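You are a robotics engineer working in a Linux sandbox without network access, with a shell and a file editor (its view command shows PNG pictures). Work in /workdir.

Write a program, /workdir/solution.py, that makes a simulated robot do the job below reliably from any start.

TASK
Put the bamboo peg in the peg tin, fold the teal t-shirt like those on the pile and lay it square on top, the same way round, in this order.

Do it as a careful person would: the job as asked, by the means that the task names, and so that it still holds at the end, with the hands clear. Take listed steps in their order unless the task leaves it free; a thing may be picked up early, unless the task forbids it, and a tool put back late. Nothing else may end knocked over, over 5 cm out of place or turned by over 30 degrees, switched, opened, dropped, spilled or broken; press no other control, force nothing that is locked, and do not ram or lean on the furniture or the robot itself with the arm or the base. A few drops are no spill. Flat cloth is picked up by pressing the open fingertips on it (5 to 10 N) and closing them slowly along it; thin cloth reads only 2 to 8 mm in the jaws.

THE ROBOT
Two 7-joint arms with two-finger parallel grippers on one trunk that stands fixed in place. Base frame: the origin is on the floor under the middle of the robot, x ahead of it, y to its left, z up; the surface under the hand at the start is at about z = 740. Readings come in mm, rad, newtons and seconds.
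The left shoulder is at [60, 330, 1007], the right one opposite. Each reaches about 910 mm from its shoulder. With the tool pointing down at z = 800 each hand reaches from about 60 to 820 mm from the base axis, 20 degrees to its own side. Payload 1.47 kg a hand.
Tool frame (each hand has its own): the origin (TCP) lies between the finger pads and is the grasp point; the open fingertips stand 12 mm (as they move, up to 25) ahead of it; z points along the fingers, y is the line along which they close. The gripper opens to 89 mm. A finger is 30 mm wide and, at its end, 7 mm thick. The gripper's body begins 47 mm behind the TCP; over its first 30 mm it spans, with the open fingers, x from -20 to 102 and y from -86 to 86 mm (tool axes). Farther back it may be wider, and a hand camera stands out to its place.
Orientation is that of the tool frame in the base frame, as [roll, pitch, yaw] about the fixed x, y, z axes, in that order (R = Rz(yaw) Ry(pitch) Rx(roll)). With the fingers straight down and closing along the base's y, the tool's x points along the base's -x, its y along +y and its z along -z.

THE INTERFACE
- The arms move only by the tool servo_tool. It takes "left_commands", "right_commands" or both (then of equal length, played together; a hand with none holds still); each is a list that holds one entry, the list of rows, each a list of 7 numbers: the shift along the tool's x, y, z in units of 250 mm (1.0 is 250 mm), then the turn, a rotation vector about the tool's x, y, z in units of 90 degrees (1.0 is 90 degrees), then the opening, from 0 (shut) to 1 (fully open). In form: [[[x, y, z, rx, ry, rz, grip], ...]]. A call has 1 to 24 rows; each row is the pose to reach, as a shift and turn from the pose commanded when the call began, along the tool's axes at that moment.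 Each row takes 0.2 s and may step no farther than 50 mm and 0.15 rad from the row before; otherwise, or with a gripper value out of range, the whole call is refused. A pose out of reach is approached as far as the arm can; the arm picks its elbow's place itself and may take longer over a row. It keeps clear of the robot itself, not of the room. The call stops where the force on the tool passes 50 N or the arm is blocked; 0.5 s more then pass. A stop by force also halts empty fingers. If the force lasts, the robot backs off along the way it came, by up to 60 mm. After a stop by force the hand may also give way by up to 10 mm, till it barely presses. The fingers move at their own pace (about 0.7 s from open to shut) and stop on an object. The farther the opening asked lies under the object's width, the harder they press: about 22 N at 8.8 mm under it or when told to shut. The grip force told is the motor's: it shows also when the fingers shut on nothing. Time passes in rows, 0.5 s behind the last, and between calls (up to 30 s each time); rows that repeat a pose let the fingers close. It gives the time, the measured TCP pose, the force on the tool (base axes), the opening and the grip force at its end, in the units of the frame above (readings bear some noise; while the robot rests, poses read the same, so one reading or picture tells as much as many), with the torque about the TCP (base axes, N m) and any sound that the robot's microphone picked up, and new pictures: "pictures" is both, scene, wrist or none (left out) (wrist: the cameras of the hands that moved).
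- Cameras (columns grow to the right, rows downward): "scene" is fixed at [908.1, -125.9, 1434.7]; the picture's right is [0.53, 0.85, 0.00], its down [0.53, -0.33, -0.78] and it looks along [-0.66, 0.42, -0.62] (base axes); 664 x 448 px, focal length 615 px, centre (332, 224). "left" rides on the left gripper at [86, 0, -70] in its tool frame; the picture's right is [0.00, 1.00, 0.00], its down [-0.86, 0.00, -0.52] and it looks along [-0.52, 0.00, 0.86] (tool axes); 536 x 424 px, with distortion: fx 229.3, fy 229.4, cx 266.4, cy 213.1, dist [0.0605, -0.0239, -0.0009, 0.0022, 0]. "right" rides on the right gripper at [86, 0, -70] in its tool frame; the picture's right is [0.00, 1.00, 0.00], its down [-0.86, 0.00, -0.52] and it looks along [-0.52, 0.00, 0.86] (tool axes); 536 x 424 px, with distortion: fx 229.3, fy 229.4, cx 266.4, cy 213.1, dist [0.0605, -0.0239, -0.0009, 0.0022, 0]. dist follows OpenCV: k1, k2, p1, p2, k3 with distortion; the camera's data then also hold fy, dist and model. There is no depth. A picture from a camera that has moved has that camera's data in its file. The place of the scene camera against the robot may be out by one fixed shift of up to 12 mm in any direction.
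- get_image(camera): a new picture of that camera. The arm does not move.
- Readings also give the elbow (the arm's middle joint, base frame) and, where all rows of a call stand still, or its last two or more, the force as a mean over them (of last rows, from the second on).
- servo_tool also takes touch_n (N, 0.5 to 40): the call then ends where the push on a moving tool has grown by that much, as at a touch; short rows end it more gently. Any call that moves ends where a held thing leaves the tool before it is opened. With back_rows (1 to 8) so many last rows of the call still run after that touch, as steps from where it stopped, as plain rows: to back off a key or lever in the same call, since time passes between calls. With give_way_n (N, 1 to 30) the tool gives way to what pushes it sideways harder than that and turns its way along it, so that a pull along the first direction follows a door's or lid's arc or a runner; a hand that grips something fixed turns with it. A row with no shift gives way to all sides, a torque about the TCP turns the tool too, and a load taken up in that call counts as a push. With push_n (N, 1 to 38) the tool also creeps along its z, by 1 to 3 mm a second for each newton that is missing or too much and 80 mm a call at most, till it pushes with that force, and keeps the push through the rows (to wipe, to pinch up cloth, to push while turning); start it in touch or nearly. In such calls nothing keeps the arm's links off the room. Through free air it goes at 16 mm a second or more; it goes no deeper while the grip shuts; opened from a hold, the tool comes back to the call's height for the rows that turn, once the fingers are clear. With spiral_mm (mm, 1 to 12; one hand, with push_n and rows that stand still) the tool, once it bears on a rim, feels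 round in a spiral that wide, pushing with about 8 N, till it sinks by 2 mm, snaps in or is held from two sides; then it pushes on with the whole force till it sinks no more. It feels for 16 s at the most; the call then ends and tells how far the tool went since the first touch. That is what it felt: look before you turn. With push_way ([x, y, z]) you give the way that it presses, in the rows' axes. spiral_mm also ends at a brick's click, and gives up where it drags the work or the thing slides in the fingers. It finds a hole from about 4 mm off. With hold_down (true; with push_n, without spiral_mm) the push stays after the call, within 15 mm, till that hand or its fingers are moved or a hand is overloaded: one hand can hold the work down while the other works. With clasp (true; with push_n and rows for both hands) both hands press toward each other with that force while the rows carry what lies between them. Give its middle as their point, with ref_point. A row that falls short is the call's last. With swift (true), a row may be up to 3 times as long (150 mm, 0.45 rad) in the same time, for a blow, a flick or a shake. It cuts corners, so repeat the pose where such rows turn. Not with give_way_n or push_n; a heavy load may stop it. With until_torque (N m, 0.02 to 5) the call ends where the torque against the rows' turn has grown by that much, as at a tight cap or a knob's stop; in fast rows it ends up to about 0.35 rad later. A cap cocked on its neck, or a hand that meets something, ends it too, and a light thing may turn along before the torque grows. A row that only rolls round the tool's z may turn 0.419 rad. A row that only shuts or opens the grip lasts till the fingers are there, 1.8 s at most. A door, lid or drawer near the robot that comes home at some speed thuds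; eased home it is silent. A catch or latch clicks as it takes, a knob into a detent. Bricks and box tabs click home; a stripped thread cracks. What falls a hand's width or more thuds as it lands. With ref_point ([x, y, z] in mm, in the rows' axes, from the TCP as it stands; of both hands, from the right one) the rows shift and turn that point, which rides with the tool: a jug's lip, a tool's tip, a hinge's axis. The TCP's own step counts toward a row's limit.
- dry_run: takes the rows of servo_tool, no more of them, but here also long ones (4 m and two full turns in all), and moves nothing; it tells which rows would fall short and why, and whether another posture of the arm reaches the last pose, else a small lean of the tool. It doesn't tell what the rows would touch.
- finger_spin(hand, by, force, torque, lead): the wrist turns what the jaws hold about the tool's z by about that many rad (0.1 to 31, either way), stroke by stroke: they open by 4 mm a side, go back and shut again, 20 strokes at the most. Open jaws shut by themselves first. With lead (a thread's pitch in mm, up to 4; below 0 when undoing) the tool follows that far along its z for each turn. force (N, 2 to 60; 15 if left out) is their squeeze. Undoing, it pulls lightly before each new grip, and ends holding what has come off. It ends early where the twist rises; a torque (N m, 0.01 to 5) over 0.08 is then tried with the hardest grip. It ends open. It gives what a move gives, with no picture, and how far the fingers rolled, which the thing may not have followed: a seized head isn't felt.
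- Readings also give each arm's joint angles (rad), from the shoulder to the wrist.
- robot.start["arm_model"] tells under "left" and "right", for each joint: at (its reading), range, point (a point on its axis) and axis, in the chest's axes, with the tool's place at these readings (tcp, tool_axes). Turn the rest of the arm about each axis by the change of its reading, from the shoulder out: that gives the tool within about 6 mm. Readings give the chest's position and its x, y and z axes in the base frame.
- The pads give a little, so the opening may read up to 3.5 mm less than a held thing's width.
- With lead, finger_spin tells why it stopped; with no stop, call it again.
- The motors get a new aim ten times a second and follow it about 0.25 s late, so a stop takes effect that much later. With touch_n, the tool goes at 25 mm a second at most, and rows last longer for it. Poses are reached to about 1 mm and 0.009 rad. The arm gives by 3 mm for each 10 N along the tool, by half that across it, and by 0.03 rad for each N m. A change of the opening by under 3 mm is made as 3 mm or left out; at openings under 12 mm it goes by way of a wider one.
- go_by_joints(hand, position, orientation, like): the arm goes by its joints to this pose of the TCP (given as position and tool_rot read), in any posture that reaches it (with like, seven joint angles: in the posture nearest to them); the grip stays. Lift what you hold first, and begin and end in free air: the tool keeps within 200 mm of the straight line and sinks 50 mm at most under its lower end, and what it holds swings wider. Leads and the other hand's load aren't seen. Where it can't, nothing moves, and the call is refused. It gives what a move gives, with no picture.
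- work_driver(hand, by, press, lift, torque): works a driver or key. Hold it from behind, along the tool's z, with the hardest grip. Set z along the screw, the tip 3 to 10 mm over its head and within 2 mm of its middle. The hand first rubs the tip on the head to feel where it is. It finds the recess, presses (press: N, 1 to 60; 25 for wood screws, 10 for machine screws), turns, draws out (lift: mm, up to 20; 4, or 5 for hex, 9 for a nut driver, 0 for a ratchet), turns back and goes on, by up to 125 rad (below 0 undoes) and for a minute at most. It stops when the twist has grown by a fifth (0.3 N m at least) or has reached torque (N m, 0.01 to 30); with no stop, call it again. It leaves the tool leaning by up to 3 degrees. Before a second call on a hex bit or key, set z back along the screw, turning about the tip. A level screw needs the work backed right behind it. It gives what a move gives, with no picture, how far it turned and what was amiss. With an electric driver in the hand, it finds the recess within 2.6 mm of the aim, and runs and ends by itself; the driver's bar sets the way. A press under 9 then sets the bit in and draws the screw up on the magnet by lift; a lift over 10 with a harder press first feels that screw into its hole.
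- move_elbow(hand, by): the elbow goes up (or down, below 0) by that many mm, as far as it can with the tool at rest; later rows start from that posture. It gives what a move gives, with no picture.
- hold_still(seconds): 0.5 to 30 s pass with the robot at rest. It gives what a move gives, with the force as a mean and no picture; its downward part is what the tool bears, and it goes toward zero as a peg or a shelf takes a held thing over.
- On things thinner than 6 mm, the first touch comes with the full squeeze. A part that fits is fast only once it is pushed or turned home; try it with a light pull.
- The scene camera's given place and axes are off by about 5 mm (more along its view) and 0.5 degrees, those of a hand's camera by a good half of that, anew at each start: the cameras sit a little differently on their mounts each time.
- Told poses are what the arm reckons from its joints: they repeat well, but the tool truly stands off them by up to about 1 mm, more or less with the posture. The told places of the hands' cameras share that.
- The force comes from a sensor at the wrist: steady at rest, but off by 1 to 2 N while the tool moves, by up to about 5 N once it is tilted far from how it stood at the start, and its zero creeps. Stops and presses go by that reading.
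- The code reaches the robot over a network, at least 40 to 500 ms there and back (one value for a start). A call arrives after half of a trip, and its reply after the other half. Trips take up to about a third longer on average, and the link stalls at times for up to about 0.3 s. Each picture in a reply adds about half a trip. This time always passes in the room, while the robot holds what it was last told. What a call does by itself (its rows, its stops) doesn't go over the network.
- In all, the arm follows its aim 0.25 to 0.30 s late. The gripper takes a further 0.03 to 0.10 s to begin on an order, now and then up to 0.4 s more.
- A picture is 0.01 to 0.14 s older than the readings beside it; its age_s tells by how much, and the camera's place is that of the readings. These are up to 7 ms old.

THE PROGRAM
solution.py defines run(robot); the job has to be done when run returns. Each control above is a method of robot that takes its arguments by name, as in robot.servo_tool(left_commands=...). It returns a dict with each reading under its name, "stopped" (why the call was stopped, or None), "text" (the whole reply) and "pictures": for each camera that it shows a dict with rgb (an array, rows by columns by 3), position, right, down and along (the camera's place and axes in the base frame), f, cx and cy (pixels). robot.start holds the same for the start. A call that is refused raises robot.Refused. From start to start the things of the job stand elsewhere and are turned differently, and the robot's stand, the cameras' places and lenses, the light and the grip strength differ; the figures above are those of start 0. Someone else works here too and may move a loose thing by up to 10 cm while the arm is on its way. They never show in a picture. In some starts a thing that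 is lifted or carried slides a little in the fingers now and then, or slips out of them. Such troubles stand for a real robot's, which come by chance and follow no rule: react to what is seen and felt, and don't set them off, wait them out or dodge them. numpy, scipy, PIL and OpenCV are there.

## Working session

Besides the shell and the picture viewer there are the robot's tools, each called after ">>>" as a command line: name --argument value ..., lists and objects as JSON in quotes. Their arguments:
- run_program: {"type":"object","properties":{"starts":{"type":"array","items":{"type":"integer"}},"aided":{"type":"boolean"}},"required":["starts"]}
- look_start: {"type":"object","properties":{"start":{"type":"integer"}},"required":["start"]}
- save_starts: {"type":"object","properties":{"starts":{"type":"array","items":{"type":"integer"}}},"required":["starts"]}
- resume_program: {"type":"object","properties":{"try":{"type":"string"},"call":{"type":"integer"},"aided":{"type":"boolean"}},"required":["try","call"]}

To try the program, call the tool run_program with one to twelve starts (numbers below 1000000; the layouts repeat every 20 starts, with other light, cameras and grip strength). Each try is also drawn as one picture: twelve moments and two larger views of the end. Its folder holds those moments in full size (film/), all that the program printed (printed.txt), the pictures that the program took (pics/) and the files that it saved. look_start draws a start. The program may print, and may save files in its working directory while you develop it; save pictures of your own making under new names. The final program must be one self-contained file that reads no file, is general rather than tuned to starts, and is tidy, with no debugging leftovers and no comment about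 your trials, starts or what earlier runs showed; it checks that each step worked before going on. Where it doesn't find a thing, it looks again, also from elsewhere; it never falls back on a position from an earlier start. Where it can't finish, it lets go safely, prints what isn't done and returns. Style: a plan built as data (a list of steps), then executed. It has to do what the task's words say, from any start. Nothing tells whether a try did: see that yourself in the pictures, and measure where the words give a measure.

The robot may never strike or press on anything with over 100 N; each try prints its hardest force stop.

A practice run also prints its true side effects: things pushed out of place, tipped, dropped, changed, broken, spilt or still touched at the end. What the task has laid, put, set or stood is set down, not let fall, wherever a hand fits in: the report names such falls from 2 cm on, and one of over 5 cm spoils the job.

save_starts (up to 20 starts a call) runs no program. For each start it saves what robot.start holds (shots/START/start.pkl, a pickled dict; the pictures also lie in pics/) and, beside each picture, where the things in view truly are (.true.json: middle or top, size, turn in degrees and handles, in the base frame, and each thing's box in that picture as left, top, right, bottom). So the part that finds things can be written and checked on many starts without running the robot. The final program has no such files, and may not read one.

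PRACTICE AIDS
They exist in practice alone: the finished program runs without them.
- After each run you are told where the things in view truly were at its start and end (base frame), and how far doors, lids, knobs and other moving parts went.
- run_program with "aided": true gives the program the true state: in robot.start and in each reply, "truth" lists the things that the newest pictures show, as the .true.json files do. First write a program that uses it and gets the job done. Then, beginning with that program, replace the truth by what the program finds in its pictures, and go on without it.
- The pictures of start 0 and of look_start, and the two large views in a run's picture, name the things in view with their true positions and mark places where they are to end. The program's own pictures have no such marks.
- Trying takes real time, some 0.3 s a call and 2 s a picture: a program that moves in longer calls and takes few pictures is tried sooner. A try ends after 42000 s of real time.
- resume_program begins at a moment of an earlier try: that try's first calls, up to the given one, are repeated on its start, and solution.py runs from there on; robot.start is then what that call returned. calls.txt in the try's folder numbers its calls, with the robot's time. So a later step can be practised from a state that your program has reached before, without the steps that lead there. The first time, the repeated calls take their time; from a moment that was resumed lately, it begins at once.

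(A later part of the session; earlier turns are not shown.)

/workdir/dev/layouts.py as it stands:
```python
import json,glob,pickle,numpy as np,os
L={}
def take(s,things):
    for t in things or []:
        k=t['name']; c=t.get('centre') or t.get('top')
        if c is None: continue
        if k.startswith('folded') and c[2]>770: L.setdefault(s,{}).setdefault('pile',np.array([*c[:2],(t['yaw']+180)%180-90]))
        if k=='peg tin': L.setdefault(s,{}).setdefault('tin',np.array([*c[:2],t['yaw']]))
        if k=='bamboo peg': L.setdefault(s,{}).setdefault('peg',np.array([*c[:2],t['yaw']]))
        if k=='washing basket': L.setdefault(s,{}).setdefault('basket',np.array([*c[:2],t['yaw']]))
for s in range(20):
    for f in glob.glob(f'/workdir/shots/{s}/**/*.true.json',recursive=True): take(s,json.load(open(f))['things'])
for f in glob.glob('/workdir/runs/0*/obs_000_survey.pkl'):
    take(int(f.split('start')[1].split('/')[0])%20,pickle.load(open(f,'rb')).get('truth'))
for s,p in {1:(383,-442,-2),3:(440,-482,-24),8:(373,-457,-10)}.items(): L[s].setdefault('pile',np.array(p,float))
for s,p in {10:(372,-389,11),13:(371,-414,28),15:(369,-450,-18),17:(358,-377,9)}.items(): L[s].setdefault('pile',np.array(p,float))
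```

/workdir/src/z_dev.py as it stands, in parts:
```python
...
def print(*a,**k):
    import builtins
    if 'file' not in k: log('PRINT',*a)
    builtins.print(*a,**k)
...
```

```bash
cd /workdir; cat src/b_steps.py | head -420
```

```text
# ---------------------------------------------------------------- the job

LOOKOUTS = [{"left": (470, 330), "right": (470, -230)}, {"left": (540, 150), "right": (520, -420)},
            {"left": (390, 380), "right": (420, 0)}]
HANGING_FROM = np.array([430.0, -10.0, 1470.0])
NIP = 0.45  # opening with which flat cloth is pinched
TAB = 19.0  # how far from the middle of that opening the cloth leaves the shut fingers
FROM_COLLAR = 86.0
CUFF_S = 115.0
FAR_CORNER = (HEM, -155.0)
FOLD_LINE = (104.0, 86.0)  # its distance from the middle line at the collar and at the hem
HALF_LINE = 220.0
PACKET_NIP, PACKET_BITE, PACKET_SPREAD = 0.6, 38.0, 55.0
PATS = (1.0, (50, -30))


def note(*values):
    pass


class Job:
    """The arms, and what is known so far of the things on the table."""

    def __init__(self, robot):
        self.arms = Arms(robot)
        self.tin = self.pile = self.shirt = None  # spots
        self.footprint = self.points = self.grips = self.fold = None
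        self.span = self.length = self.facing = 0.0
        self.peg_taken = self.on_pile = False
        self.way_down = []  # the way along which a held thing is set down
        self.handle, self.by_corner = None, True  # where to take the shirt up anew, and whether that is a corner
        self.misses = self.bad_spreads = 0

    def search(self, name, find):
        """Look from one place after another till a thing is found."""
        for places in LOOKOUTS:
            found = find(self.arms.look(places, 1170))
            if found is not None:
                return found
        raise Setback(f"the {name} is not in sight")

    def see_shirt(self, middle, z=TABLE + 5):
        """Take the footprint of the shirt that lies about here; gives the points of its print."""
        x = min(middle[0] + 60, 525)
        pictures = self.arms.look({"left": (x, np.clip(middle[1] + 150, 150, 340)),
                                   "right": (x, min(middle[1] - 150, -100))})
        self.footprint = find_shirt(pictures, self.pile, z)
        if self.footprint is None:
            raise Setback("the shirt is not where it was laid")
        self.points = GRID[self.footprint]
        return print_on(mosaic(pictures, z)[0], self.footprint)

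    def crowding(self, points, room):
        """By how much these points lack room beside the tin and beside the pile."""
        return np.maximum(room - np.array([gap(self.tin, TIN, points).min(), gap(self.pile, BOARD, points).min()]), 0)

    def free_spot(self, shape, wanted, spots):
        """The spot nearest to the wanted one at which a shape keeps clear of the tin and the pile."""
        edge = dense(shape, 14.0)
        area = np.vstack([edge + share * (edge.mean(0) - edge) for share in (0, 0.25, 0.5, 0.75)])

        def cost(spot):
            return self.crowding(place(spot, area), (25, 32)) ** 2 @ [1, 1.5] + abs(spot - wanted) @ [2, 0.5, 8]

        return min((np.array(spot, float) for spot in itertools.product(*spots)), key=cost)

    def with_room(self, xy, inward):
        """A grip, moved inward as far as it takes to leave the fingers room."""
        steps = (xy + way * inward for way in range(8 * self.misses, 100, 2))
        return next((p for p in steps if not self.crowding(p, 34).any()), xy)

    def let_go(self):
        """Set down whatever is held, open the fingers and lift the hands clear."""
        arms = self.arms
        bearer = next(filter(arms.holds, HANDS), None)
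        for hand in sorted(HANDS, key=lambda hand: hand == bearer):
            with suppress(Setback, arms.robot.Refused):
                if hand == bearer:
                    q, self.handle = arms.pose[hand], self.way_down[-1][:2]
                    way = [pose(p, p[2], easy_yaw(hand, p, q[3], 90)) for p in self.way_down]
                    arms.move({hand: [changed(q, z=max(q[2], 860))] + way})
                    arms.feel_down({hand: changed(way[-1], z=TABLE + 4)}, 4)
            with suppress(Setback, arms.robot.Refused):
                arms.move({hand: [changed(arms.pose[hand], opening=0.35)] * 2})
                arms.hover({hand: LOOKOUTS[0][hand]}, 1170)


def find_things(job):
    for hand, xy in LOOKOUTS[0].items():
        job.arms.by_joints(hand, pose(xy, 1170, -180))
    job.tin, job.pile = job.search("tin", find_tin), job.search("pile", find_pile)


def take_peg(job):
    arms, peg = job.arms, job.search("peg", find_peg)
    for _ in range(4):
        arms.move({"left": [pose(peg, TABLE + 130, easy_yaw("left", peg, peg[2]), opening=0.6)]})
        expected, peg = peg, find_peg([arms.picture("left")])
        if peg is None:
            raise Setback("the peg is no longer there")
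        if distance(peg, expected) < 15:
            break
    q = pose(peg, TABLE + 3, wrap(peg[2], arms.pose["left"][3], 180), opening=0.4)
    arms.move({"left": [changed(q, rise=90), changed(q, rise=50)]})
    if arms.feel_down({"left": q}, 5) > 5:
        raise Setback("something is in the way of the fingers")
    arms.move({"left": [changed(q, opening=0)] * 2})
    job.way_down = [(*peg[:2], z) for z in (860, TABLE + 70)]
    if not 8 < arms.width("left") < 26:
        raise Setback("the peg is not between the fingers")
    job.peg_taken = True
    arms.carry({"left": [changed(q, rise=50, opening=0)]})


def lower_peg_into_tin(job):
    arms = job.arms
    for _ in range(4):
        expected = job.tin
        arms.carry({"left": [pose(expected, TABLE + 53, easy_yaw("left", expected, expected[2]))]})
        job.tin = find_tin([arms.picture("left")])
        if job.tin is None:
            job.tin = job.search("tin", find_tin)
        elif distance(job.tin, expected) < 20:
            break
    q = pose(job.tin, TABLE + 53, wrap(job.tin[2], arms.pose["left"][3], 180))
    arms.carry({"left": [q]})
    if arms.feel_down({"left": changed(q, z=TABLE + 4)}, 4) > 15:
        raise Setback("the peg does not go down into the tin")
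    q = changed(arms.pose["left"], opening=0.34)
    arms.move({"left": [q, q, changed(q, z=TABLE + 60)]})


def peg_is_in_tin(job):
    arms = job.arms
    q = pose(job.tin, TABLE + 160, easy_yaw("left", job.tin, job.tin[2]), opening=1.0)
    arms.move({"left": [changed(arms.pose["left"], z=q[2]), q]})
    if find_peg([arms.picture("left")], job.tin) is not None:
        return True
    peg = job.search("peg", find_peg)
    return gap(job.tin, TIN, peg[:2]) < 0


def put_peg_in_tin(job):
    if not (job.peg_taken and peg_is_in_tin(job)):
        take_peg(job)
        lower_peg_into_tin(job)
        if not peg_is_in_tin(job):
            raise Setback("the peg does not show in the tin")
    job.handle = None
    job.arms.hover(LOOKOUTS[0], 1170)


def make_ready(job):
    """Take the shirt off the pile if it is there, and see whether the tin or the pile has been moved."""
    if job.on_pile:
        with suppress(Missed):
            job.arms.pinch({"right": (pose(job.pile, PILE_TOP + 5, job.pile[2] - 180, opening=PACKET_NIP), (0, 0))})
        job.let_go()
        job.on_pile = False
    pictures = job.arms.look(LOOKOUTS[0], 1170)
    tin, pile = find_tin(pictures), find_pile(pictures)
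    job.tin, job.pile = job.tin if tin is None else tin, job.pile if pile is None else pile


def watching_pose(x, y, z):
    """The left hand, level and pointing at the hanging shirt, with its camera underneath."""
    return pose((x, y), z, -90, (0, -86), 0.8)


def lift_by_loose_end(job):
    arms, top = job.arms, HANGING_FROM
    y = (job.tin[1] + job.pile[1]) / 2 + 40
    job.way_down = [(590, y, 1250), (640, y, 1150), (560, y, 1000), (310, y, TABLE + 50)]
    ends = loose_ends(job.search("shirt", lambda pictures: find_shirt(pictures, job.pile)))
    ends = [(tip, inward) for tip, inward in ends if tip[1] < 170 and distance(tip, SHOULDER["right"]) < 740]
    if not ends:
        raise Setback("the shirt shows no end to take")
    tip, inward = ends[0] if job.handle is None else min(ends, key=lambda end: distance(end[0], job.handle))
    yaw = easy_yaw("right", tip, angle_of(inward), 360)
    arms.move({"left": [pose((430, 330), 1100, -135, opening=1.0), watching_pose(350, 240, 1020)],
               "right": [pose(tip, 950, yaw, opening=1.0)]})
    close_up = find_shirt([arms.picture("right")], job.pile)
    nearby = [end for end, _ in loose_ends(close_up) if distance(end, tip) < 25] if close_up is not None else []
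    if not nearby:
        raise Setback("the shirt has been moved")
    xy = job.with_room(min(nearby, key=lambda end: distance(end, tip)) + 19 * inward, inward)
    arms.pinch({"right": (pose(xy, TABLE, yaw, opening=0.55), (0, 0))})
    turn = -90 - yaw
    arms.carry({"right": [pose(xy, 980, yaw), pose(top, 1200, yaw + 0.4 * turn, (0, 15)),
                          pose(top, 1380, yaw + 0.95 * turn, (0, 50))] + [pose(top, top[2], -90, (0, 80))] * 7})


def catch_hanging_corner(job):
    arms, top = job.arms, HANGING_FROM
    for z in (1020, 1100, 990):
        pictures = []
        for x, up in ((335, 0), (510, 0), (425, -40)):
            arms.move({"left": [watching_pose(x, 208, z + up)]})
            pictures.append(arms.picture("left"))
        corner = find_hanging_corner(pictures, top)
        if corner is None:
            continue
        held = corner + 12 * (top - corner) / np.linalg.norm(top - corner)
        q = pose(held - [0, 15, 0], held[2] - 4, -90, (0, -75), 0.8)
        below = [changed(q, (0, 170), -45), changed(q, rise=-50), changed(q, rise=-25), q]
        arms.move({"left": below + [changed(q, rise=0.3 * i, opening=0.8 * (i < 2)) for i in range(1, 6)]})
        if arms.holds("left"):
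            job.span = np.linalg.norm(top - held)
            return
        arms.move({"left": [q, q] + below[::-1]})
    raise Setback("the hanging corner could not be caught")


def spread_along_diagonal(job):
    arms = job.arms
    spot = job.free_spot(DIAGONAL, (370, 50, 0), (range(270, 411, 20), range(-60, 260, 10), range(-20, 21, 5)))
    start = dict(arms.pose)
    middle = (start["left"][:3] + start["right"][:3]) / 2
    ways = {hand: [] for hand in HANDS}
    for hand, slant in (("left", -12), ("right", 40)):
        side = SIDE[hand]
        for share in (0.25, 0.5, 0.75, 1):
            up, across = unit(90 * share)
            p = middle + (np.r_[place(spot, (130, 0)), 1150] - middle) * share - [0, 0, 50 * up * across]
            p += side * (job.span - 25) / 2 * np.r_[across * unit(spot[2] + 90), -up]
            ways[hand].append(pose(p, p[2], -90 + spot[2] * share, (0, start[hand][5] * (1 - share) + slant * share)))
        last_stretch = TABLE + TIN[2] + 32 if hand == "left" else 767  # the left hand may pass over the tin
        for s, z, slant in ((295, 1070, 28), (290, 980, 20), (155, 838, 10), (10, last_stretch, 5), (0, 762, 5)):
            lean = unit(spot[2] + 90) * slant * (-0.4 if side > 0 else 1)
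            ways[hand].append(pose(place(spot, (s, side * (job.span / 2 - 3))), z, -90 + spot[2], lean))
    arms.carry(ways)
    if not job.by_corner:
        job.by_corner = True
        raise Setback("it has yet to be taken by two corners")
    job.shirt, job.handle = spot, arms.pose["right"][:2]
    arms.release({hand: unit(spot[2] + 90) * 14 * SIDE[hand] for hand in HANDS}, NIP)


def find_shoulders(job):
    """Check that the collar has come into view on the right, and choose grips beside it."""
    spot = job.shirt
    job.see_shirt(place(spot, (115, 0)))
    collar, mirrored = (find_collar(job.footprint, np.r_[place(spot, (200, 177 * side)), spot[2] - 146 * side]) for side in (-1, 1))
    if collar is None:
        job.bad_spreads += 1
        job.by_corner = mirrored is None and job.bad_spreads % 2 == 1
        raise Setback("the collar has not come into view")
    down = unit(collar.spot[2])
    job.grips = {hand: job.with_room(side[int(FROM_COLLAR / 2)] + 5 * down, down) for hand, side in zip(HANDS, collar.sides)}
    job.facing = wrap(collar.spot[2] - 180)


def lay_face_down(job):
    """Hang the shirt by its shoulders and trail it toward the robot, which lays it out on its face."""
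    arms, facing = job.arms, job.facing
    spot = job.free_spot(SHIRT, (235, 10, 0), (range(215, 256, 10), range(-60, 260, 8), range(-8, 13, 4)))
    arms.pinch({hand: (pose(xy, TABLE - 0.5, facing - 180 + 90 * SIDE[hand] + 12 * (hand == "right"), opening=NIP), -unit(facing))
                for hand, xy in job.grips.items()})
    job.by_corner = False
    left, right = (arms.pose[hand][:2] for hand in HANDS)
    half, start = distance(left, right) / 2 + 2, np.r_[(left + right) / 2, angle_of(left - right) - 90]
    held = 24 + 0.42 * FROM_COLLAR
    hanging = HEM - held + 15

    def station(at, height, slant):
        return {hand: pose(place(at, (0, SIDE[hand] * half)), TABLE + height, at[2] - 180 + 70 * SIDE[hand],
                           slant * unit(at[2])) for hand in HANDS}

    def along(s):
        return np.r_[place(spot, (held + s, 0)), spot[2]]

    over, top = along(250), hanging + 45
    arms.follow([station(start, 120, 0), station(0.7 * start + 0.3 * over, 300, 5), station(0.3 * start + 0.7 * over, top, 15)]
                + [station(along(445), top, 32)] * 4)
    arms.follow([station(along(s), height, slant) for s, height, slant in
                 ((435, hanging + 10, 32), (385, hanging - 25, 28), (300, hanging - 85, 24), (170, 200, 18), (70, 85, 12), (0, 10, 8))])
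    inward = (half - 68) * unit(spot[2] + 90)
    arms.release({hand: -48 * unit(spot[2]) - SIDE[hand] * inward for hand in HANDS})
    job.shirt, job.handle, job.by_corner = spot, place(spot, (CUFF_S, -205)), True


def find_outline(job):
    """Check that the shirt lies flat on its face, and take its middle line."""
    white = job.see_shirt(place(job.shirt, (215, 0)))
    if len(white) > 100:
        job.handle, job.by_corner = place(job.shirt, FAR_CORNER), False
        raise Setback("the shirt lies face up")
    collar = find_collar(job.footprint, job.shirt)
    if collar is None:
        raise Setback("the shirt does not lie open")
    neck = collar.spot[:2]
    right, left = side_edges(local(job.shirt, job.points), np.linspace(260, 370, 8))
    job.shirt = np.r_[neck, angle_of(place(job.shirt, (315, np.mean(left + right) / 2)) - neck)]
    st = local(job.shirt, job.points)
    corners = np.array([farthest(st * [1, side], unit(45)) for side in SIDE.values()])
    note("outline", np.mean(left - right), corners.ravel())
    if np.mean(left - right) < 278 or (corners < (385, 130)).any():
        raise Setback("the shirt does not lie smooth")


def fold_side(job, side, sleeve_height):
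    """Fold one side onto the back: its own hand takes the hem corner, the other hand the sleeve."""
    arms, spot, outward = job.arms, job.shirt, side * unit(job.shirt[2] + 90)
    hem_hand, sleeve_hand = HANDS[::side]
    st = local(spot, job.points) * [1, side]
    corner, cuff = farthest(st, unit(45)) - [16, 4], farthest(st[abs(st[:, 0] - CUFF_S) < 20], unit(90)) - [0, 8]
    grips, arcs = {}, {}
    for hand, at, end, ahead, last in ((sleeve_hand, cuff, CUFF_S, 22, sleeve_height), (hem_hand, corner, corner[0], 0, 16)):
        xy, clearance = job.with_room(place(spot, at * [1, side]), -outward), ahead / 4.5
        grips[hand] = pose(xy, TABLE - 0.5 + clearance, spot[2] - 180, ahead * unit(spot[2]), NIP), -outward
        line = np.interp(end, (0, HEM), FOLD_LINE)
        radius, arcs[hand] = side * local(spot, xy)[1] - TAB - line, []
        for turn in np.linspace(24, 180, 11):
            out, up = unit(turn)
            share = (1 - out) / 2
            height = (5 + clearance) * (1 - share) + last * share + (radius + 8) * up
            arcs[hand].append(pose(place(spot, (at[0] + (end - at[0]) * share, side * (line + radius * out))), TABLE + height,
                                   spot[2] - 180, ahead * (1 - share) * unit(spot[2]) + (ahead * up / 2 + 12 * share) * outward))
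    for hand, grip in grips.items():
        arms.pinch({hand: grip})
    job.handle, job.by_corner = place(spot, FAR_CORNER), False
    arms.carry(arcs)
    for _ in range(3):
        q = arms.pose[sleeve_hand]
        excess = fold_edge(arms.picture(sleeve_hand), spot, CUFF_S, side) - PACKET_WIDTH / 2 - 3
        pull = min(1.8 * excess, 40, side * local(spot, q[:2])[1] + 45)
        note("held", side, local(spot, q[:2]), excess, pull)
        if pull < 6:
            break
        arms.carry({sleeve_hand: [changed(q, -pull / 2 * outward, 10), changed(q, -pull * outward)]}, 14)
    arms.release({hem_hand: -44 * outward, sleeve_hand: -40 * outward}, 0.3)


def fold_right_side(job):
    fold_side(job, SIDE["right"], 17)


def check_right_side(job):
    """Check that the fold has stayed, and follow the collar if it has slid."""
    job.see_shirt(place(job.shirt, (215, 0)))
    collar = find_collar(job.footprint, job.shirt)
    if collar is not None:
        job.shirt = np.r_[collar.spot[:2], angle_of(place(job.shirt, (HEM, 0)) - collar.spot[:2])]
    right, _ = side_edges(local(job.shirt, job.points), np.linspace(60, 380, 24))
    if -right.min() > PACKET_WIDTH / 2 + 35:
        raise Setback("the side has not stayed folded")


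def fold_left_side(job):
    fold_side(job, SIDE["left"], 28)


def find_hem(job):
    """Check that the shirt is now a straight strip, and choose grips on its hem."""
    job.see_shirt(place(job.shirt, (215, 0)), TABLE + 8)
    st = local(job.shirt, job.points)
    rows = np.linspace(st[:, 0].min() + 45, st[:, 0].max() - 35, 24)
    right, left = side_edges(st, rows)
    if not as_wide_as_the_pile(right, left):
        raise Setback("the sides are not folded in evenly")
    job.shirt = aligned(job.shirt, job.points, rows[:14], (left + right)[:14] / 2)
    st = local(job.shirt, job.points)
    middle = side_edges(st, rows[-2:]).mean()
    job.grips = {hand: farthest(st[abs(st[:, 1] - middle - PACKET_SPREAD * side) < 10], unit(0)) for hand, side in SIDE.items()}


def fold_in_half(job):
    arms, spot = job.arms, job.shirt
    along, across = unit(spot[2]), unit(spot[2] + 90)
    grips, arcs = {}, {}
    for hand, side in SIDE.items():
        (end, t), yaw, lean = job.grips[hand], spot[2] - 180 + 80 * side, -10 * side * across
        grips[hand] = pose(job.with_room(place(spot, (end - 8, t)), -along), TABLE + 2, yaw, lean, 0.5), -along
        radius, arcs[hand] = local(spot, grips[hand][0][:2])[0] - 21 - HALF_LINE, []
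        for turn in np.linspace(15, 180, 12):
            out, up = unit(turn)
            share = (1 - out) / 2
            xy = place(spot, (HALF_LINE + radius * out, t + (PACKET_SPREAD * side - t) * share))
            arcs[hand].append(pose(xy, TABLE + 4 + 20 * share + 0.9 * radius * up, yaw, lean + 6 * share * along))
    arms.pinch(grips)
    arms.carry(arcs)
    arms.release({hand: -45 * along for hand in HANDS}, 0.3)


def find_packet(job):
    """Check the size of the packet, find the middle of its fold and see once more where the pile is."""
    job.see_shirt(place(job.shirt, (150, 0)), TABLE + 12)
    st = local(job.shirt, job.points)
    near, far = np.clip(st[:, 0].min(), 0, 12), np.percentile(st[:, 0], 99)
    right, left = side_edges(st, np.linspace(near + 40, far - 20, 24))
    job.fold, job.length = np.array([far, np.mean((left + right)[-6:]) / 2]), far - near
    note("packet", st[:, 0].min(), far)
    if not (192 < job.length < 242 and st[:, 0].min() > -32 and as_wide_as_the_pile(right, left)):
        raise Setback("the packet is not of the pile's size")
    pile = find_pile(job.arms.look({"right": job.pile[:2] + [20, 0]}, 1080))
    job.pile = job.search("pile", find_pile) if pile is None else pile


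def holding_fold(spot, s, t, z, slant=0, opening=0.0):
    """Both hands side by side on the packet's fold, their wrists leaning apart and clear of the trunk."""
    poses = {}
    for hand, side in SIDE.items():
        xy = place(spot, (s, t + side * PACKET_SPREAD))
        yaw = np.clip(spot[2] + 85 * side, bearing(hand, xy) - 145, bearing(hand, xy) + 145) - 180
        lean = min(slant, (xy[0] - 265) / 4) * unit(spot[2]) - 10 * side * unit(spot[2] + 90)
        poses[hand] = pose(xy, z, yaw, lean, opening)
    return poses


def trailing_onto_pile(pile, length):
    """The stations from which the hanging packet is laid on the pile, the first high above it."""
    hanging, end = length - PACKET_BITE + 15, PACKET_BITE - 7 - length / 2
    reachable = max(s for s in range(0, 200, 4) if distance(place(pile, (s, PACKET_SPREAD)), SHOULDER["left"]) < 905 or not s)
    stations = [holding_fold(pile, min(end + hanging + 40, reachable), 0, PILE_TOP + hanging + 20)] * 4
    for laid, slope, slack in ((0.05, 90, 28), (0.27, 80, 22), (0.52, 65, 14), (0.77, 45, 4), (1, 0, 0)):
        out, up = unit(slope) * hanging * (1 - laid)
        s = min(end + slack + hanging * (1 - laid) - out, reachable - 50 * laid)
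        stations.append(holding_fold(pile, s, 0, PILE_TOP + up + 14 * laid, 20 * laid))
    return stations
```

```bash
cd /workdir; sed -n 420,520p src/b_steps.py; echo ------; cat src/z_dev.py; echo -----; cat src/v018.py; echo; cat dev/fake2.py; cat dev/new.py; nproc
```

```text
def lay_on_pile(job):
    """Lift the packet by its fold and trail it onto the pile, collar first, which turns it face up."""
    arms, spot, (far, middle) = job.arms, job.shirt, job.fold
    grips = holding_fold(spot, far + PACKET_NIP * FULL_OPENING / 2 - PACKET_BITE, middle, TABLE + 5, -8, PACKET_NIP)
    arms.pinch({hand: (q, -unit(spot[2])) for hand, q in grips.items()})
    hanging = job.length - PACKET_BITE + 15
    arms.follow([holding_fold(spot, far - PACKET_BITE - hanging * back, middle, TABLE + hanging * up + extra) for back, up, extra in
                 ((0.15, 0.5, 0), (0.45, 0.87, 0), (0.65, 1, 0), (0.65, 1, PILE_TOP - TABLE + 20))], 35)
    stations, job.on_pile = trailing_onto_pile(job.pile, job.length), True
    arms.follow(stations[:4], 35)
    arms.follow(stations[4:], 35)
    arms.release({hand: -45 * unit(job.pile[2]) for hand in HANDS}, 0.5, 14)


def pat_flat(job):
    arms = job.arms
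    arms.hover({"left": LOOKOUTS[0]["left"], "right": job.pile[:2]}, 940)
    for s in PATS[1]:
        q = pose(place(job.pile, (s, 0)), PILE_TOP + 55, job.pile[2] - 180, opening=PATS[0])
        arms.move({"right": [q]})
        arms.feel_down({"right": changed(q, z=PILE_TOP + 8 - tip_shortfall(q[6]))}, 6)
        arms.move({"right": [q]})


def check_pile(job):
    """Check that the cloth keeps within the pile's edges and that the print lies over the pile's."""
    rgb = mosaic(job.arms.look({"right": job.pile[:2] + [20, 0]}, 1080), PILE_TOP + 16)[0]
    stack = max(blobs(cloth_mask(rgb), 25000), key=np.sum, default=None)
    if stack is None or gap(job.pile, PILE, GRID[stack]).max() > 27:
        raise Setback("the shirt does not lie square on the pile")
    white = print_on(rgb, stack)
    note("pile", gap(job.pile, PILE, GRID[stack]).max(), len(white), local(job.pile, white.mean(0)))
    if len(white) < 400 or distance(white.mean(0), place(job.pile, (-45, 3))) > 27:
        raise Setback("the shirt does not lie like those under it")


# After a setback the plan goes on at the step named third, or else tries the same step again.
Step = namedtuple("Step", "name action go_to", defaults=[None])
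PLAN = [
    Step("find the tin and the pile", find_things),
    Step("put the peg in the tin", put_peg_in_tin),
    Step("make ready for the shirt", make_ready),
    Step("lift the shirt by a loose end", lift_by_loose_end, make_ready),
    Step("catch the opposite corner", catch_hanging_corner, make_ready),
    Step("spread the shirt", spread_along_diagonal, make_ready),
    Step("find its shoulders", find_shoulders, make_ready),
    Step("lay it on its face", lay_face_down, make_ready),
    Step("find its outline", find_outline, make_ready),
    Step("fold its right side in", fold_right_side, make_ready),
    Step("check that fold", check_right_side, make_ready),
    Step("fold its left side in", fold_left_side, make_ready),
    Step("find its hem", find_hem, make_ready),
    Step("fold it in half", fold_in_half, make_ready),
    Step("find the packet", find_packet, make_ready),
    Step("lay it on the pile", lay_on_pile, make_ready),
    Step("pat it flat", pat_flat, check_pile),
    Step("check the pile", check_pile, make_ready),
    Step("see that the peg is still in the tin", put_peg_in_tin),
]
MOST_SETBACKS, LATEST_RETRY = 12, 900.0


def run(robot):
    job, actions, index, retrying, setbacks = Job(robot), [step.action for step in PLAN], 0, 0, 0
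    while index < len(PLAN):
        step = PLAN[index]
        try:
            step.action(job)
            job.misses *= index < retrying
            index += 1
        except (Setback, robot.Refused) as trouble:
            print(f"Could not {step.name}: {trouble}")
            job.let_go()
            setbacks += 1
            if setbacks > MOST_SETBACKS or job.arms.reply["time"] > LATEST_RETRY:
                print("Not done: " + "; ".join(step.name for step in PLAN[index:]))
                return
            missed = isinstance(trouble, Missed)
            job.misses, retrying = (job.misses + 1) * missed, index
            if missed:
                index -= 1
            elif step.go_to:
                index = actions.index(step.go_to)
------


# ======== development hooks
import os, sys, time, pickle, traceback
_F=open('log.txt','w'); _T0=time.time(); _N=[0,0]; _J=[None]; _TRUE={}
np.set_printoptions(precision=1,suppress=True,linewidth=200)
def log(*a): print(*a,file=_F,flush=True)
START=int(os.getcwd().split('start')[-1].split('_')[0]); FAKE=os.getcwd().startswith('/tmp')
def _step():
    f=sys._getframe(1); names=[]
    while f: names.append(f.f_code.co_name); f=f.f_back
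    acts=[s.action.__name__ for s in PLAN]
    return next((n for n in names[::-1] if n in acts or n=='let_go'),'x'),next((n for n in names if n in('feel_down','pinch','release','look','carry')),'move')
def _keep(o,tag):
    pickle.dump(o,open(f'obs_{_N[1]:03d}_{tag}.pkl','wb')); _N[1]+=1
    for t in o.get('truth') or []:
        _TRUE[t['name']]=t
        if 'own_corners' in t: log('      obs',_N[1]-1,tag,np.array(t['own_corners']+[t['neck']]).astype(int).tolist(),t['lies_open'],t['top_z'])
class Spy:
    def __init__(s,r): s.r=r; s.start=r.start; s.Refused=r.Refused; s.last=r.start
    def say(s,o,what):
        _N[0]+=1; s.last=o; step,kind=_step()
        log(f"{_N[0]} [{step}.{what or kind}] t={o['time']:.0f} wall={time.time()-_T0:.0f}",*[f"{h[0]}:{np.round(o[h+'_position']).astype(int).tolist()} F{o[h+'_force']} w{o[h+'_grip_width']} j{np.array(o[h+'_joint angles'])[[2,3,6]]}" for h in HANDS],'STOP '+o['stopped'][:90] if o['stopped'] else '')
        for l in o['text'].split('\n'):
            if 'reach' in l or 'sound' in l or 'heard' in l: log('    !!',l[:200])
        return o
    def servo_tool(s,**k):
        step,kind=_step(); cloth=step not in('put_peg_in_tin','keep_peg_in_tin','find_things','lift_by_loose_end')
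        n=max(len(v[0]) for a,v in k.items() if a.endswith('commands'))
        if FILM and cloth and (kind=='carry' or (kind=='pinch' and k.get('right_commands',[[[1]]])[0][-1][-1]==0)): k['pictures']='both'
        o=s.say(s.r.servo_tool(**k),'')
        if 'pictures' in k: _keep(o,step+'.'+kind)
        return o
    def go_by_joints(s,**k): return s.say(s.r.go_by_joints(**k),'joints')
    def get_image(s,camera):
        o=s.r.get_image(camera=camera); _N[0]+=1; _keep({**s.last,**o},_step()[0]+'.'+camera); return o
def _spy(name):
    f=globals()[name]
    def g(*a,**k):
        r=f(*a,**k); log('     ',name,r); return r
    globals()[name]=g
for _n in('find_tin','find_pile','find_peg','find_hanging_corner'): _spy(_n)
def note(*a): log('      note',*[np.round(x,1) if isinstance(x,(float,np.floating,np.ndarray)) else x for x in a])
_fc=find_collar
def find_collar(*a):
    r=_fc(*a); log('      collar',None if r is None else r.spot); return r
_se=side_edges
def side_edges(st,rows):
    r=_se(st,rows)
    if len(rows)>5: log('      edges s',st[:,0].min().round(),st[:,0].max().round(),'right',r[0][::3].astype(int),'left',r[1][::3].astype(int))
    return r
_fs=Job.free_spot
def _free(s,shape,*a):
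    r=_fs(s,shape,*a); p=place(r,dense(shape,12.)); log('      spot',r,'tin',gap(s.tin,TIN,p).min().round(),'board',gap(s.pile,BOARD,p).min().round()); return r
Job.free_spot=_free
_run=run; FILM=True
def print(*a,**k):
    import builtins
    if 'file' not in k: log('PRINT',*a)
    builtins.print(*a,**k)
_lg=Job.let_go
def _let(s):
    _FAILS.append(1)
    if sys.exc_info()[0] is not Missed and _N[0]>GIVE_UP_AFTER and len(_FAILS)>RETRIES: globals()['MOST_SETBACKS']=0
    _lg(s)
Job.let_go=_let; GIVE_UP_AFTER=0; RETRIES=0; _FAILS=[]
def extra(job): pass
def run(robot):
    spy=Spy(robot); init=Job.__init__
    def keep(s,r): init(s,r); _J[0]=s
    Job.__init__=keep
    try:
        _run(spy)
        if MOST_SETBACKS: extra(_J[0])
    except Exception: log(traceback.format_exc())
-----
RETRIES=99; LATEST_RETRY=620.
PATS={700:(1.0,(50,-30)),702:(0.6,(45,0,-45)),703:(1.0,(45,0,-45)),705:(0.4,(40,-5,-50)),707:(0.6,(45,0,-45)),709:(1.0,(30,-15,-60)),710:(0.75,(40,-5,-50))}.get(START,(1.0,(50,-30)))
FORCE={715:find_hem,716:find_hem,717:check_right_side,718:find_outline}.get(START,check_pile)
log(PATS,FORCE.__name__)
_once=[]
def forced(job):
    if not _once: _once.append(1); raise Setback('forced')
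def enough(job):
    if _once: raise RuntimeError('enough')
def before_pat(job): job.arms.look({"left":(470,330),"right": job.pile[:2] + [20, 0]}, 1080)
def _after(f,g): PLAN.insert([s.action for s in PLAN].index(f)+1,Step(g.__name__,g,make_ready))
_after(FORCE,forced); _after(find_outline,enough); _after(lay_on_pile,before_pat)
_sv=Spy.servo_tool; _cnt={}
def _slipping(s,**k):
    step,kind=_step(); _cnt[step,kind]=_cnt.get((step,kind),0)+1
    if (START,step,kind,_cnt[step,kind]) in ((700,'put_peg_in_tin','carry',2),(724,'lay_on_pile','carry',2)):
        for g in (0.45,0): _sv(s,left_commands=[[[0,0,0,0,0,0,g]]*2])
        if START==724: _once.append(1)
    return _sv(s,**k)
Spy.servo_tool=_slipping

"""Runs the steps on the kinematic stand-in with made-up sightings."""
import sys; sys.path.insert(0,'/workdir/dev')
from fake import Fake
import pickle,itertools,numpy as np
from layouts import L
CHEST=(75,-90)
def go(n,extra='',verbose=False):
    G={}; exec(open('/workdir/src/a_base.py').read()+open('/workdir/src/b_steps.py').read()+extra,G)
    l=L[n%20]; f=Fake(n); place=G['place']; cells=G['cells_in']; GRID=G['GRID']; SH=G['SHIRT']
    pile=l.get('pile',np.array([400,-470.,10]))
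    G['find_tin']=lambda P:l['tin'].copy(); G['find_pile']=lambda P:pile.copy()
    G['find_peg']=lambda P,z=None:(l['tin'] if z is not None else l['peg']).copy(); ec=itertools.cycle([118,99]); G['fold_edge']=lambda *a:next(ec)
    heap=np.array([(452,0),(400,10),(320,100),(335,210),(490,150),(495,55)],float)
    G['find_shirt']=lambda *a:cells(heap); le=G['loose_ends']
    G['find_hanging_corner']=lambda P,top:np.array([390,15,988.])
    G['Arms'].picture=lambda s,h:None
    D=np.load('/workdir/dev/D.npy')
    def step():
        fr=sys._getframe(); names=[]
        while fr: names.append(fr.f_code.co_name); fr=fr.f_back
        return next((x for x in names[::-1] if x in [s.action.__name__ for s in G['PLAN']]),'x')
    def see(s,middle,z=0):
        x=min(middle[0]+60,525); s.arms.look({"left": (x, np.clip(middle[1] + 150, 150, 340)), "right": (x, min(middle[1] - 150, -100))}); st=step()
        F=-1
        poly={'find_shoulders':D,'find_outline':SH,'check_right_side':np.c_[SH[:,0],F*np.minimum(F*SH[:,1],93)],'find_hem':np.c_[SH[:,0],SH[:,1].clip(-93,93)],'find_packet':np.c_[SH[:,0].clip(0,214),SH[:,1].clip(-93,93)]}.get(st)
        s.footprint=cells(place(s.shirt,poly)); s.points=GRID[s.footprint]; return np.tile(place(s.shirt,CHEST),(500*(st=='find_shoulders'),1))
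    G['Job'].see_shirt=see; G['mosaic']=lambda *a:(None,None); G['cloth_mask']=lambda *a:cells(G['rectangle'](pile,G['PILE'])); G['print_on']=lambda *a:np.tile(place(pile,(-45,3)),(500,1))
    sv=f.servo_tool
    def servo(**k):
        o=sv(**k)
        if step()=='put_peg_in_tin' and f.g['left']==0: o['left_grip_width']=16
        for h in f.track:
            if f.track[h]:
                Q=np.array(f.track[h]); 
                if verbose or abs(Q[:,6]).max()>2.9 or Q[:,3].max()>2.97: print('    ',f.n,step(),h,np.round(f.p[h]),'j7',Q[:,6].min().round(2),Q[:,6].max().round(2),'j4',Q[:,3].max().round(2),'j6',Q[:,5].min().round(2),Q[:,5].max().round(2),file=sys.stderr)
        for h in f.track:
            for q in f.track[h]:
                p,R,_,_=f.K[h].fk(q); tip=p+24.5*R[:,2]
                for nm,sp,sz,top in (('tin',l['tin'],G['TIN'],780),('pile',pile,G['PILE'],791)):
                    g=G['gap'](sp,sz,tip[:2])
                    if g<30 and tip[2]<top+12 and step() not in('put_peg_in_tin','pat_flat'): print('   NEAR',nm,step(),h,round(g),np.round(tip),file=sys.stderr)
        return o
    f.servo_tool=servo
    fs=G['Job'].free_spot
    def free(s,shape,*a):
        r=fs(s,shape,*a); p=place(r,G['dense'](shape,12.)); print('   spot',r,'tin',G['gap'](s.tin,G['TIN'],p).min().round(),'board',G['gap'](s.pile,G['BOARD'],p).min().round(),file=sys.stderr); return r
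    G['Job'].free_spot=free; G['MOST_SETBACKS']=0
    print('start',n,file=sys.stderr); G['run'](f); print('   time',round(f.t),'calls',f.n,file=sys.stderr)
if __name__=='__main__':
    ex=''
    for n in sys.argv[1:]:
        if n.endswith('.py'): ex=open(n).read(); continue
        go(int(n.rstrip('v')),extra=f'\nSTART={int(n.rstrip("v"))}\nlog=lambda *a:None\n'+ex,verbose=n.endswith('v'))
import sys,time; sys.path.insert(0,'/workdir/dev')
from show import tile,lab,runs,obs,bgr,shirt,ortho,load
import glob,os
exec(open('/workdir/src/a_base.py').read()+open('/workdir/src/b_steps.py').read())
np.set_printoptions(precision=1,suppress=True,linewidth=200)
def arr(p): return {k:(np.asarray(v) if isinstance(v,(list,tuple)) else v) for k,v in p.items()}
def gained(p,g): return {**p,'rgb':(p['rgb']*g).clip(0,255).astype(np.uint8)}
def oldpics(d,tag):
    o=obs(d,tag); s=obs(d,'survey')[0]
    if not o: return None,None
    return o[-1],[gained(o[-1]['pictures'][h],colour_gains(s['pictures'][h])) for h in HANDS if h in o[-1]['pictures']]
def sn(d): return int(d.split('start')[1].split('_')[0])
def files(d,pat): return sorted(glob.glob(f'{d}/obs_*_{pat}.pkl'))
def rgain(d): return {h:colour_gains(load(files(d,'find_things.'+h)[0])['pictures'][h]) for h in HANDS}
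def pics(d,step,k=0):
    """k-th pair of pictures taken in a step, and the reply."""
    G=rgain(d); P=[]; o=None
    for h in HANDS:
        F=files(d,f'{step}.{h}')
        if len(F)>(k if k>=0 else -k-1):
            x=load(F[k]); P.append(gained(x['pictures'][h],G[h])); o=x if o is None or shirt(x) else o
    return o,P
def px(p): return tuple(int(round(v)) for v in ((np.array(p[:2])-CORNER)/CELL)[::-1])
def top(P,o=None,z=745,half=150,x1=740,c=None,scale=1,draw=None):
    im=mosaic(P,z)[0].astype('u1')[:,:,::-1].copy(); t=shirt(o) if o else None
    if draw: draw(im)
    cy=px((0,c if c is not None else t['centre'][1] if t else 30))[0]; lo=max(0,cy-half); n=int((x1-150)/2)
    im=np.ascontiguousarray(im[:n,lo:lo+2*half][::-1,::-1])
    if scale!=1: im=cv2.resize(im,None,fx=scale,fy=scale,interpolation=cv2.INTER_CUBIC)
    if t:
        for k,p in enumerate(t['own_corners']+[t['neck']]):
            u,v=px(p); cv2.putText(im,'HhSsN'[k],(int((2*half-1-(u-lo))*scale)-4,int((n-1-v)*scale)+4),0,0.35,(0,0,255),1)
    return im
def sheet(n,steps,only=None,cols=None,half=150,scale=1,k=0,out='v/a.jpg',by_run=False):
    R=[d for d in runs(n) if not only or sn(d) in only]; ims=[]
    for st,d in ([(st,d) for d in R for st in steps] if by_run else [(st,d) for st in steps for d in R]):
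        o,P=pics(d,st,k); ims.append(lab(top(P,o,half=half,scale=scale) if P else np.zeros((40,90,3),'u1'),f'{sn(d)} {st[5:]}'))
    cv2.imwrite(out,tile(ims,cols or (len(steps) if by_run else len(R))))
def film(d,pat,cams=('scene',),s=0.6,crop=None):
    ims=[]
    for f in files(d,pat):
        o=load(f)
        for c in cams:
            if c in o['pictures']:
                im=bgr(o['pictures'][c]); im=im if crop is None else im[crop[0]:crop[1],crop[2]:crop[3]]
                ims.append(lab(cv2.resize(im,None,fx=s,fy=s,interpolation=cv2.INTER_AREA),f"{sn(d)} {os.path.basename(f)[5:18]}"))
    return ims
def true_pile(o):
    t=max((t for t in o['truth'] if t['name'].startswith('folded')),key=lambda t:t['centre'][2]); return np.array([*t['centre'][:2],t['yaw']+90])
def on_pile(p,pile,z,half=170,k=1.3):
    s,t=np.meshgrid(np.arange(half,-half,-1/k),np.arange(half,-half,-1/k),indexing='ij')
    xy=place(pile,np.dstack([s,t])); u,v=project(p,np.dstack([xy,np.full(s.shape,z)]))
    im=cv2.remap(np.ascontiguousarray(p['rgb'][:,:,::-1]),u.astype('f4'),v.astype('f4'),cv2.INTER_CUBIC)
    f=lambda st:(int((half-st[1])*k),int((half-st[0])*k))
    cv2.rectangle(im,f((114.5,94.5)),f((-114.5,-94.5)),(0,255,255),1)
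    return im,f
def finals(n,only=None,out='v/a.jpg',cols=4,step='check_pile',k=0):
    ims=[]
    for d in runs(n):
        if only and sn(d) not in only: continue
        F=files(d,step+'.right')
        if not F: continue
        o=load(F[k]); p=gained(o['pictures']['right'],rgain(d)['right'])
        pile=true_pile(o); t=shirt(o); im,f=on_pile(p,pile,808)
        for j,c in enumerate(t['own_corners']+[t['neck']]): cv2.putText(im,'HhSsN'[j],tuple(np.add(f(local(pile,c[:2])),(-4,4)).tolist()),0,0.45,(0,0,255),1)
        for c in t['corners']: cv2.circle(im,f(local(pile,c[:2])),3,(255,0,255),-1)
        ims.append(lab(im,f"{sn(d)} h{t['top_z']-791:.0f} c{local(pile,t['centre'][:2]).round()} N{local(pile,t['neck'][:2]).round()}"))
    cv2.imwrite(out,tile(ims,cols))
2
```

```bash
cd /workdir; python3 - <<'E'
import sys; sys.path.insert(0,'dev')
from layouts import L
import numpy as np
np.set_printoptions(precision=0,suppress=True)
for n in range(20):
    l=L[n]; p=l.get('pile'); print(n,{k:v for k,v in l.items()}, None if p is None else round((l['tin'][1]+p[1])/2+40))
E
ls runs | tail -30; for d in runs/018_*; do echo $d; grep -E "PRINT" $d/log.txt | cut -c1-110; done
```

```text
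0 {'peg': array([325., 359., 177.]), 'tin': array([ 519.,  447., -115.]), 'pile': array([ 388., -375.,  -23.])} 76
1 {'peg': array([354., 323., -78.]), 'tin': array([ 517.,  337., -103.]), 'pile': array([ 383., -442.,   -2.])} -12
2 {'peg': array([328., 426., -56.]), 'tin': array([445., 389., -88.]), 'pile': array([ 385., -335.,   24.])} 67
3 {'peg': array([338., 303.,  50.]), 'tin': array([501., 314., -91.]), 'pile': array([ 440., -482.,  -24.])} -44
4 {'peg': array([325., 427.,  99.]), 'tin': array([441., 375.,  62.]), 'pile': array([ 426., -201.,   13.])} 127
5 {'peg': array([ 354.,  397., -103.]), 'tin': array([ 525.,  398., -111.]), 'pile': array([ 441., -375.,   28.])} 52
6 {'peg': array([ 323.,  403., -102.]), 'tin': array([452., 324.,  63.]), 'pile': array([ 361., -297.,   19.])} 54
7 {'peg': array([349., 324., -75.]), 'tin': array([ 468.,  387., -120.]), 'pile': array([ 376., -360.,   27.])} 54
8 {'peg': array([325., 281., -90.]), 'tin': array([466., 277., -86.]), 'pile': array([ 373., -457.,  -10.])} -50
9 {'peg': array([344., 447.,  44.]), 'tin': array([ 491.,  437., -128.]), 'pile': array([ 373., -366.,   16.])} 76
10 {'peg': array([334., 447., -49.]), 'tin': array([446., 391.,  83.]), 'pile': array([ 372., -389.,   11.])} 41
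11 {'peg': array([326., 371.,  24.]), 'tin': array([508., 447., -63.]), 'pile': array([ 408., -181.,   28.])} 173
12 {'peg': array([ 333.,  456., -140.]), 'tin': array([495., 388., -91.]), 'pile': array([ 378., -201.,    6.])} 134
13 {'peg': array([320., 298., 102.]), 'tin': array([433., 271.,  84.]), 'pile': array([ 371., -414.,   28.])} -32
14 {'peg': array([333., 372., -55.]), 'tin': array([473., 401., -87.]), 'pile': array([ 436., -206.,   23.])} 138
15 {'peg': array([331., 273., 177.]), 'tin': array([518., 280., -94.]), 'pile': array([ 369., -450.,  -18.])} -45
16 {'peg': array([350., 458.,  87.]), 'tin': array([490., 411., -97.]), 'pile': array([ 405., -344.,  -21.])} 74
17 {'peg': array([340., 395., -92.]), 'tin': array([451., 374.,  14.]), 'pile': array([ 358., -377.,    9.])} 38
18 {'peg': array([333., 357.,  16.]), 'tin': array([471., 378., -91.])} None
19 {'peg': array([342., 386., -23.]), 'tin': array([ 470.,  362., -107.]), 'pile': array([ 412., -203.,  -14.])} 120
016_start511
016_start513
016_start516
016_start517
016_start518
016_start519
017_start601
017_start602
017_start604
017_start606
017_start607
017_start608
017_start611
017_start612
017_start613
017_start614
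017_start615
017_start619
018_start700
018_start702
018_start703
018_start705
018_start707
018_start709
018_start710
018_start715
018_start716
018_start717
018_start718
018_start724
runs/018_start700
PRINT Could not put the peg in the tin: it has slipped from the fingers
PRINT Could not forced: forced
PRINT Could not lift the shirt by a loose end: the shirt has been moved
PRINT Could not spread the shirt: it has yet to be taken by two corners
PRINT Could not find its shoulders: the collar has not come into view
PRINT Could not find its shoulders: the collar has not come into view
PRINT Could not spread the shirt: it has yet to be taken by two corners
PRINT Not done: spread the shirt; find its shoulders; lay it on its face; find its outline; enough; fold its r
runs/018_start702
PRINT Could not forced: forced
PRINT Could not spread the shirt: it has yet to be taken by two corners
PRINT Could not find its shoulders: the collar has not come into view
PRINT Could not find its shoulders: the collar has not come into view
PRINT Could not spread the shirt: it has yet to be taken by two corners
PRINT Could not find its shoulders: the collar has not come into view
PRINT Could not lift the shirt by a loose end: the shirt has been moved
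PRINT Not done: lift the shirt by a loose end; catch the opposite corner; spread the shirt; find its shoulders
runs/018_start703
PRINT Could not forced: forced
PRINT Could not catch the opposite corner: the hanging corner could not be caught
PRINT Could not catch the opposite corner: the hanging corner could not be caught
PRINT Could not catch the opposite corner: the hanging corner could not be caught
PRINT Could not lift the shirt by a loose end: the shirt has been moved
PRINT Could not lift the shirt by a loose end: the shirt has been moved
PRINT Could not lift the shirt by a loose end: the shirt has been moved
PRINT Could not lift the shirt by a loose end: the shirt has been moved
PRINT Not done: lift the shirt by a loose end; catch the opposite corner; spread the shirt; find its shoulders
runs/018_start705
PRINT Could not forced: forced
PRINT Could not lift the shirt by a loose end: the shirt has been moved
PRINT Could not catch the opposite corner: the hanging corner could not be caught
PRINT Could not catch the opposite corner: the hanging corner could not be caught
PRINT Could not spread the shirt: it has yet to be taken by two corners
PRINT Could not find its shoulders: the collar has not come into view
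PRINT Could not find its shoulders: the collar has not come into view
PRINT Not done: find its shoulders; lay it on its face; find its outline; enough; fold its right side in; chec
runs/018_start707
PRINT Could not forced: forced
PRINT Could not catch the opposite corner: the hanging corner could not be caught
PRINT Could not catch the opposite corner: the hanging corner could not be caught
PRINT Could not lift the shirt by a loose end: the shirt has been moved
PRINT Could not lift the shirt by a loose end: the shirt has been moved
PRINT Could not lift the shirt by a loose end: the shirt has been moved
PRINT Could not spread the shirt: it has yet to be taken by two corners
PRINT Could not catch the opposite corner: the hanging corner could not be caught
PRINT Not done: catch the opposite corner; spread the shirt; find its shoulders; lay it on its face; find its 
runs/018_start709
PRINT Could not forced: forced
PRINT Could not spread the shirt: it has yet to be taken by two corners
PRINT Could not find its shoulders: the collar has not come into view
PRINT Could not find its shoulders: the collar has not come into view
PRINT Could not spread the shirt: it has yet to be taken by two corners
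PRINT Could not find its shoulders: the collar has not come into view
PRINT Not done: find its shoulders; lay it on its face; find its outline; enough; fold its right side in; chec
runs/018_start710
PRINT Could not forced: forced
PRINT Could not lift the shirt by a loose end: the shirt has been moved
PRINT Could not lift the shirt by a loose end: the shirt has been moved
PRINT Could not lift the shirt by a loose end: the shirt has been moved
PRINT Could not catch the opposite corner: the hanging corner could not be caught
PRINT Could not catch the opposite corner: the hanging corner could not be caught
PRINT Could not lift the shirt by a loose end: the shirt has been moved
PRINT Could not lift the shirt by a loose end: the shirt has been moved
PRINT Not done: lift the shirt by a loose end; catch the opposite corner; spread the shirt; find its shoulders
runs/018_start715
PRINT Could not forced: forced
PRINT Could not spread the shirt: it has yet to be taken by two corners
PRINT Could not find its shoulders: the collar has not come into view
PRINT Could not find its shoulders: the collar has not come into view
PRINT Could not spread the shirt: it has yet to be taken by two corners
PRINT Could not find its shoulders: the collar has not come into view
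PRINT Could not find its shoulders: the collar has not come into view
PRINT Could not spread the shirt: it has yet to be taken by two corners
PRINT Not done: spread the shirt; find its shoulders; lay it on its face; find its outline; enough; fold its r
runs/018_start716
PRINT Could not forced: forced
PRINT Could not spread the shirt: it has yet to be taken by two corners
PRINT Could not find its shoulders: the collar has not come into view
PRINT Could not find its shoulders: the collar has not come into view
PRINT Could not spread the shirt: it has yet to be taken by two corners
PRINT Could not find its shoulders: the collar has not come into view
PRINT Could not lift the shirt by a loose end: the shirt has been moved
PRINT Could not find its shoulders: the collar has not come into view
PRINT Not done: find its shoulders; lay it on its face; find its outline; enough; fold its right side in; chec
runs/018_start717
PRINT Could not find its shoulders: the collar has not come into view
PRINT Could not find its shoulders: the collar has not come into view
PRINT Could not spread the shirt: it has yet to be taken by two corners
PRINT Could not lift the shirt by a loose end: the shirt has been moved
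PRINT Could not lift the shirt by a loose end: the shirt has been moved
PRINT Could not lift the shirt by a loose end: the shirt has been moved
PRINT Could not lift the shirt by a loose end: the shirt has been moved
PRINT Could not lift the shirt by a loose end: the shirt has been moved
PRINT Could not find its shoulders: the collar has not come into view
PRINT Could not find its shoulders: the collar has not come into view
PRINT Could not spread the shirt: it has yet to be taken by two corners
PRINT Could not find its shoulders: the collar has not come into view
PRINT Could not find its shoulders: the collar has not come into view
PRINT Not done: find its shoulders; lay it on its face; find its outline; enough; fold its right side in; chec
runs/018_start718
PRINT Could not forced: forced
runs/018_start724
PRINT Could not lay it on the pile: it has slipped from the fingers
PRINT Could not spread the shirt: it has yet to be taken by two corners
PRINT Could not find its shoulders: the collar has not come into view
PRINT Could not find its shoulders: the collar has not come into view
PRINT Could not spread the shirt: it has yet to be taken by two corners
PRINT Could not find its shoulders: the collar has not come into view
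PRINT Not done: find its shoulders; lay it on its face; find its outline; enough; fold its right side in; chec
```

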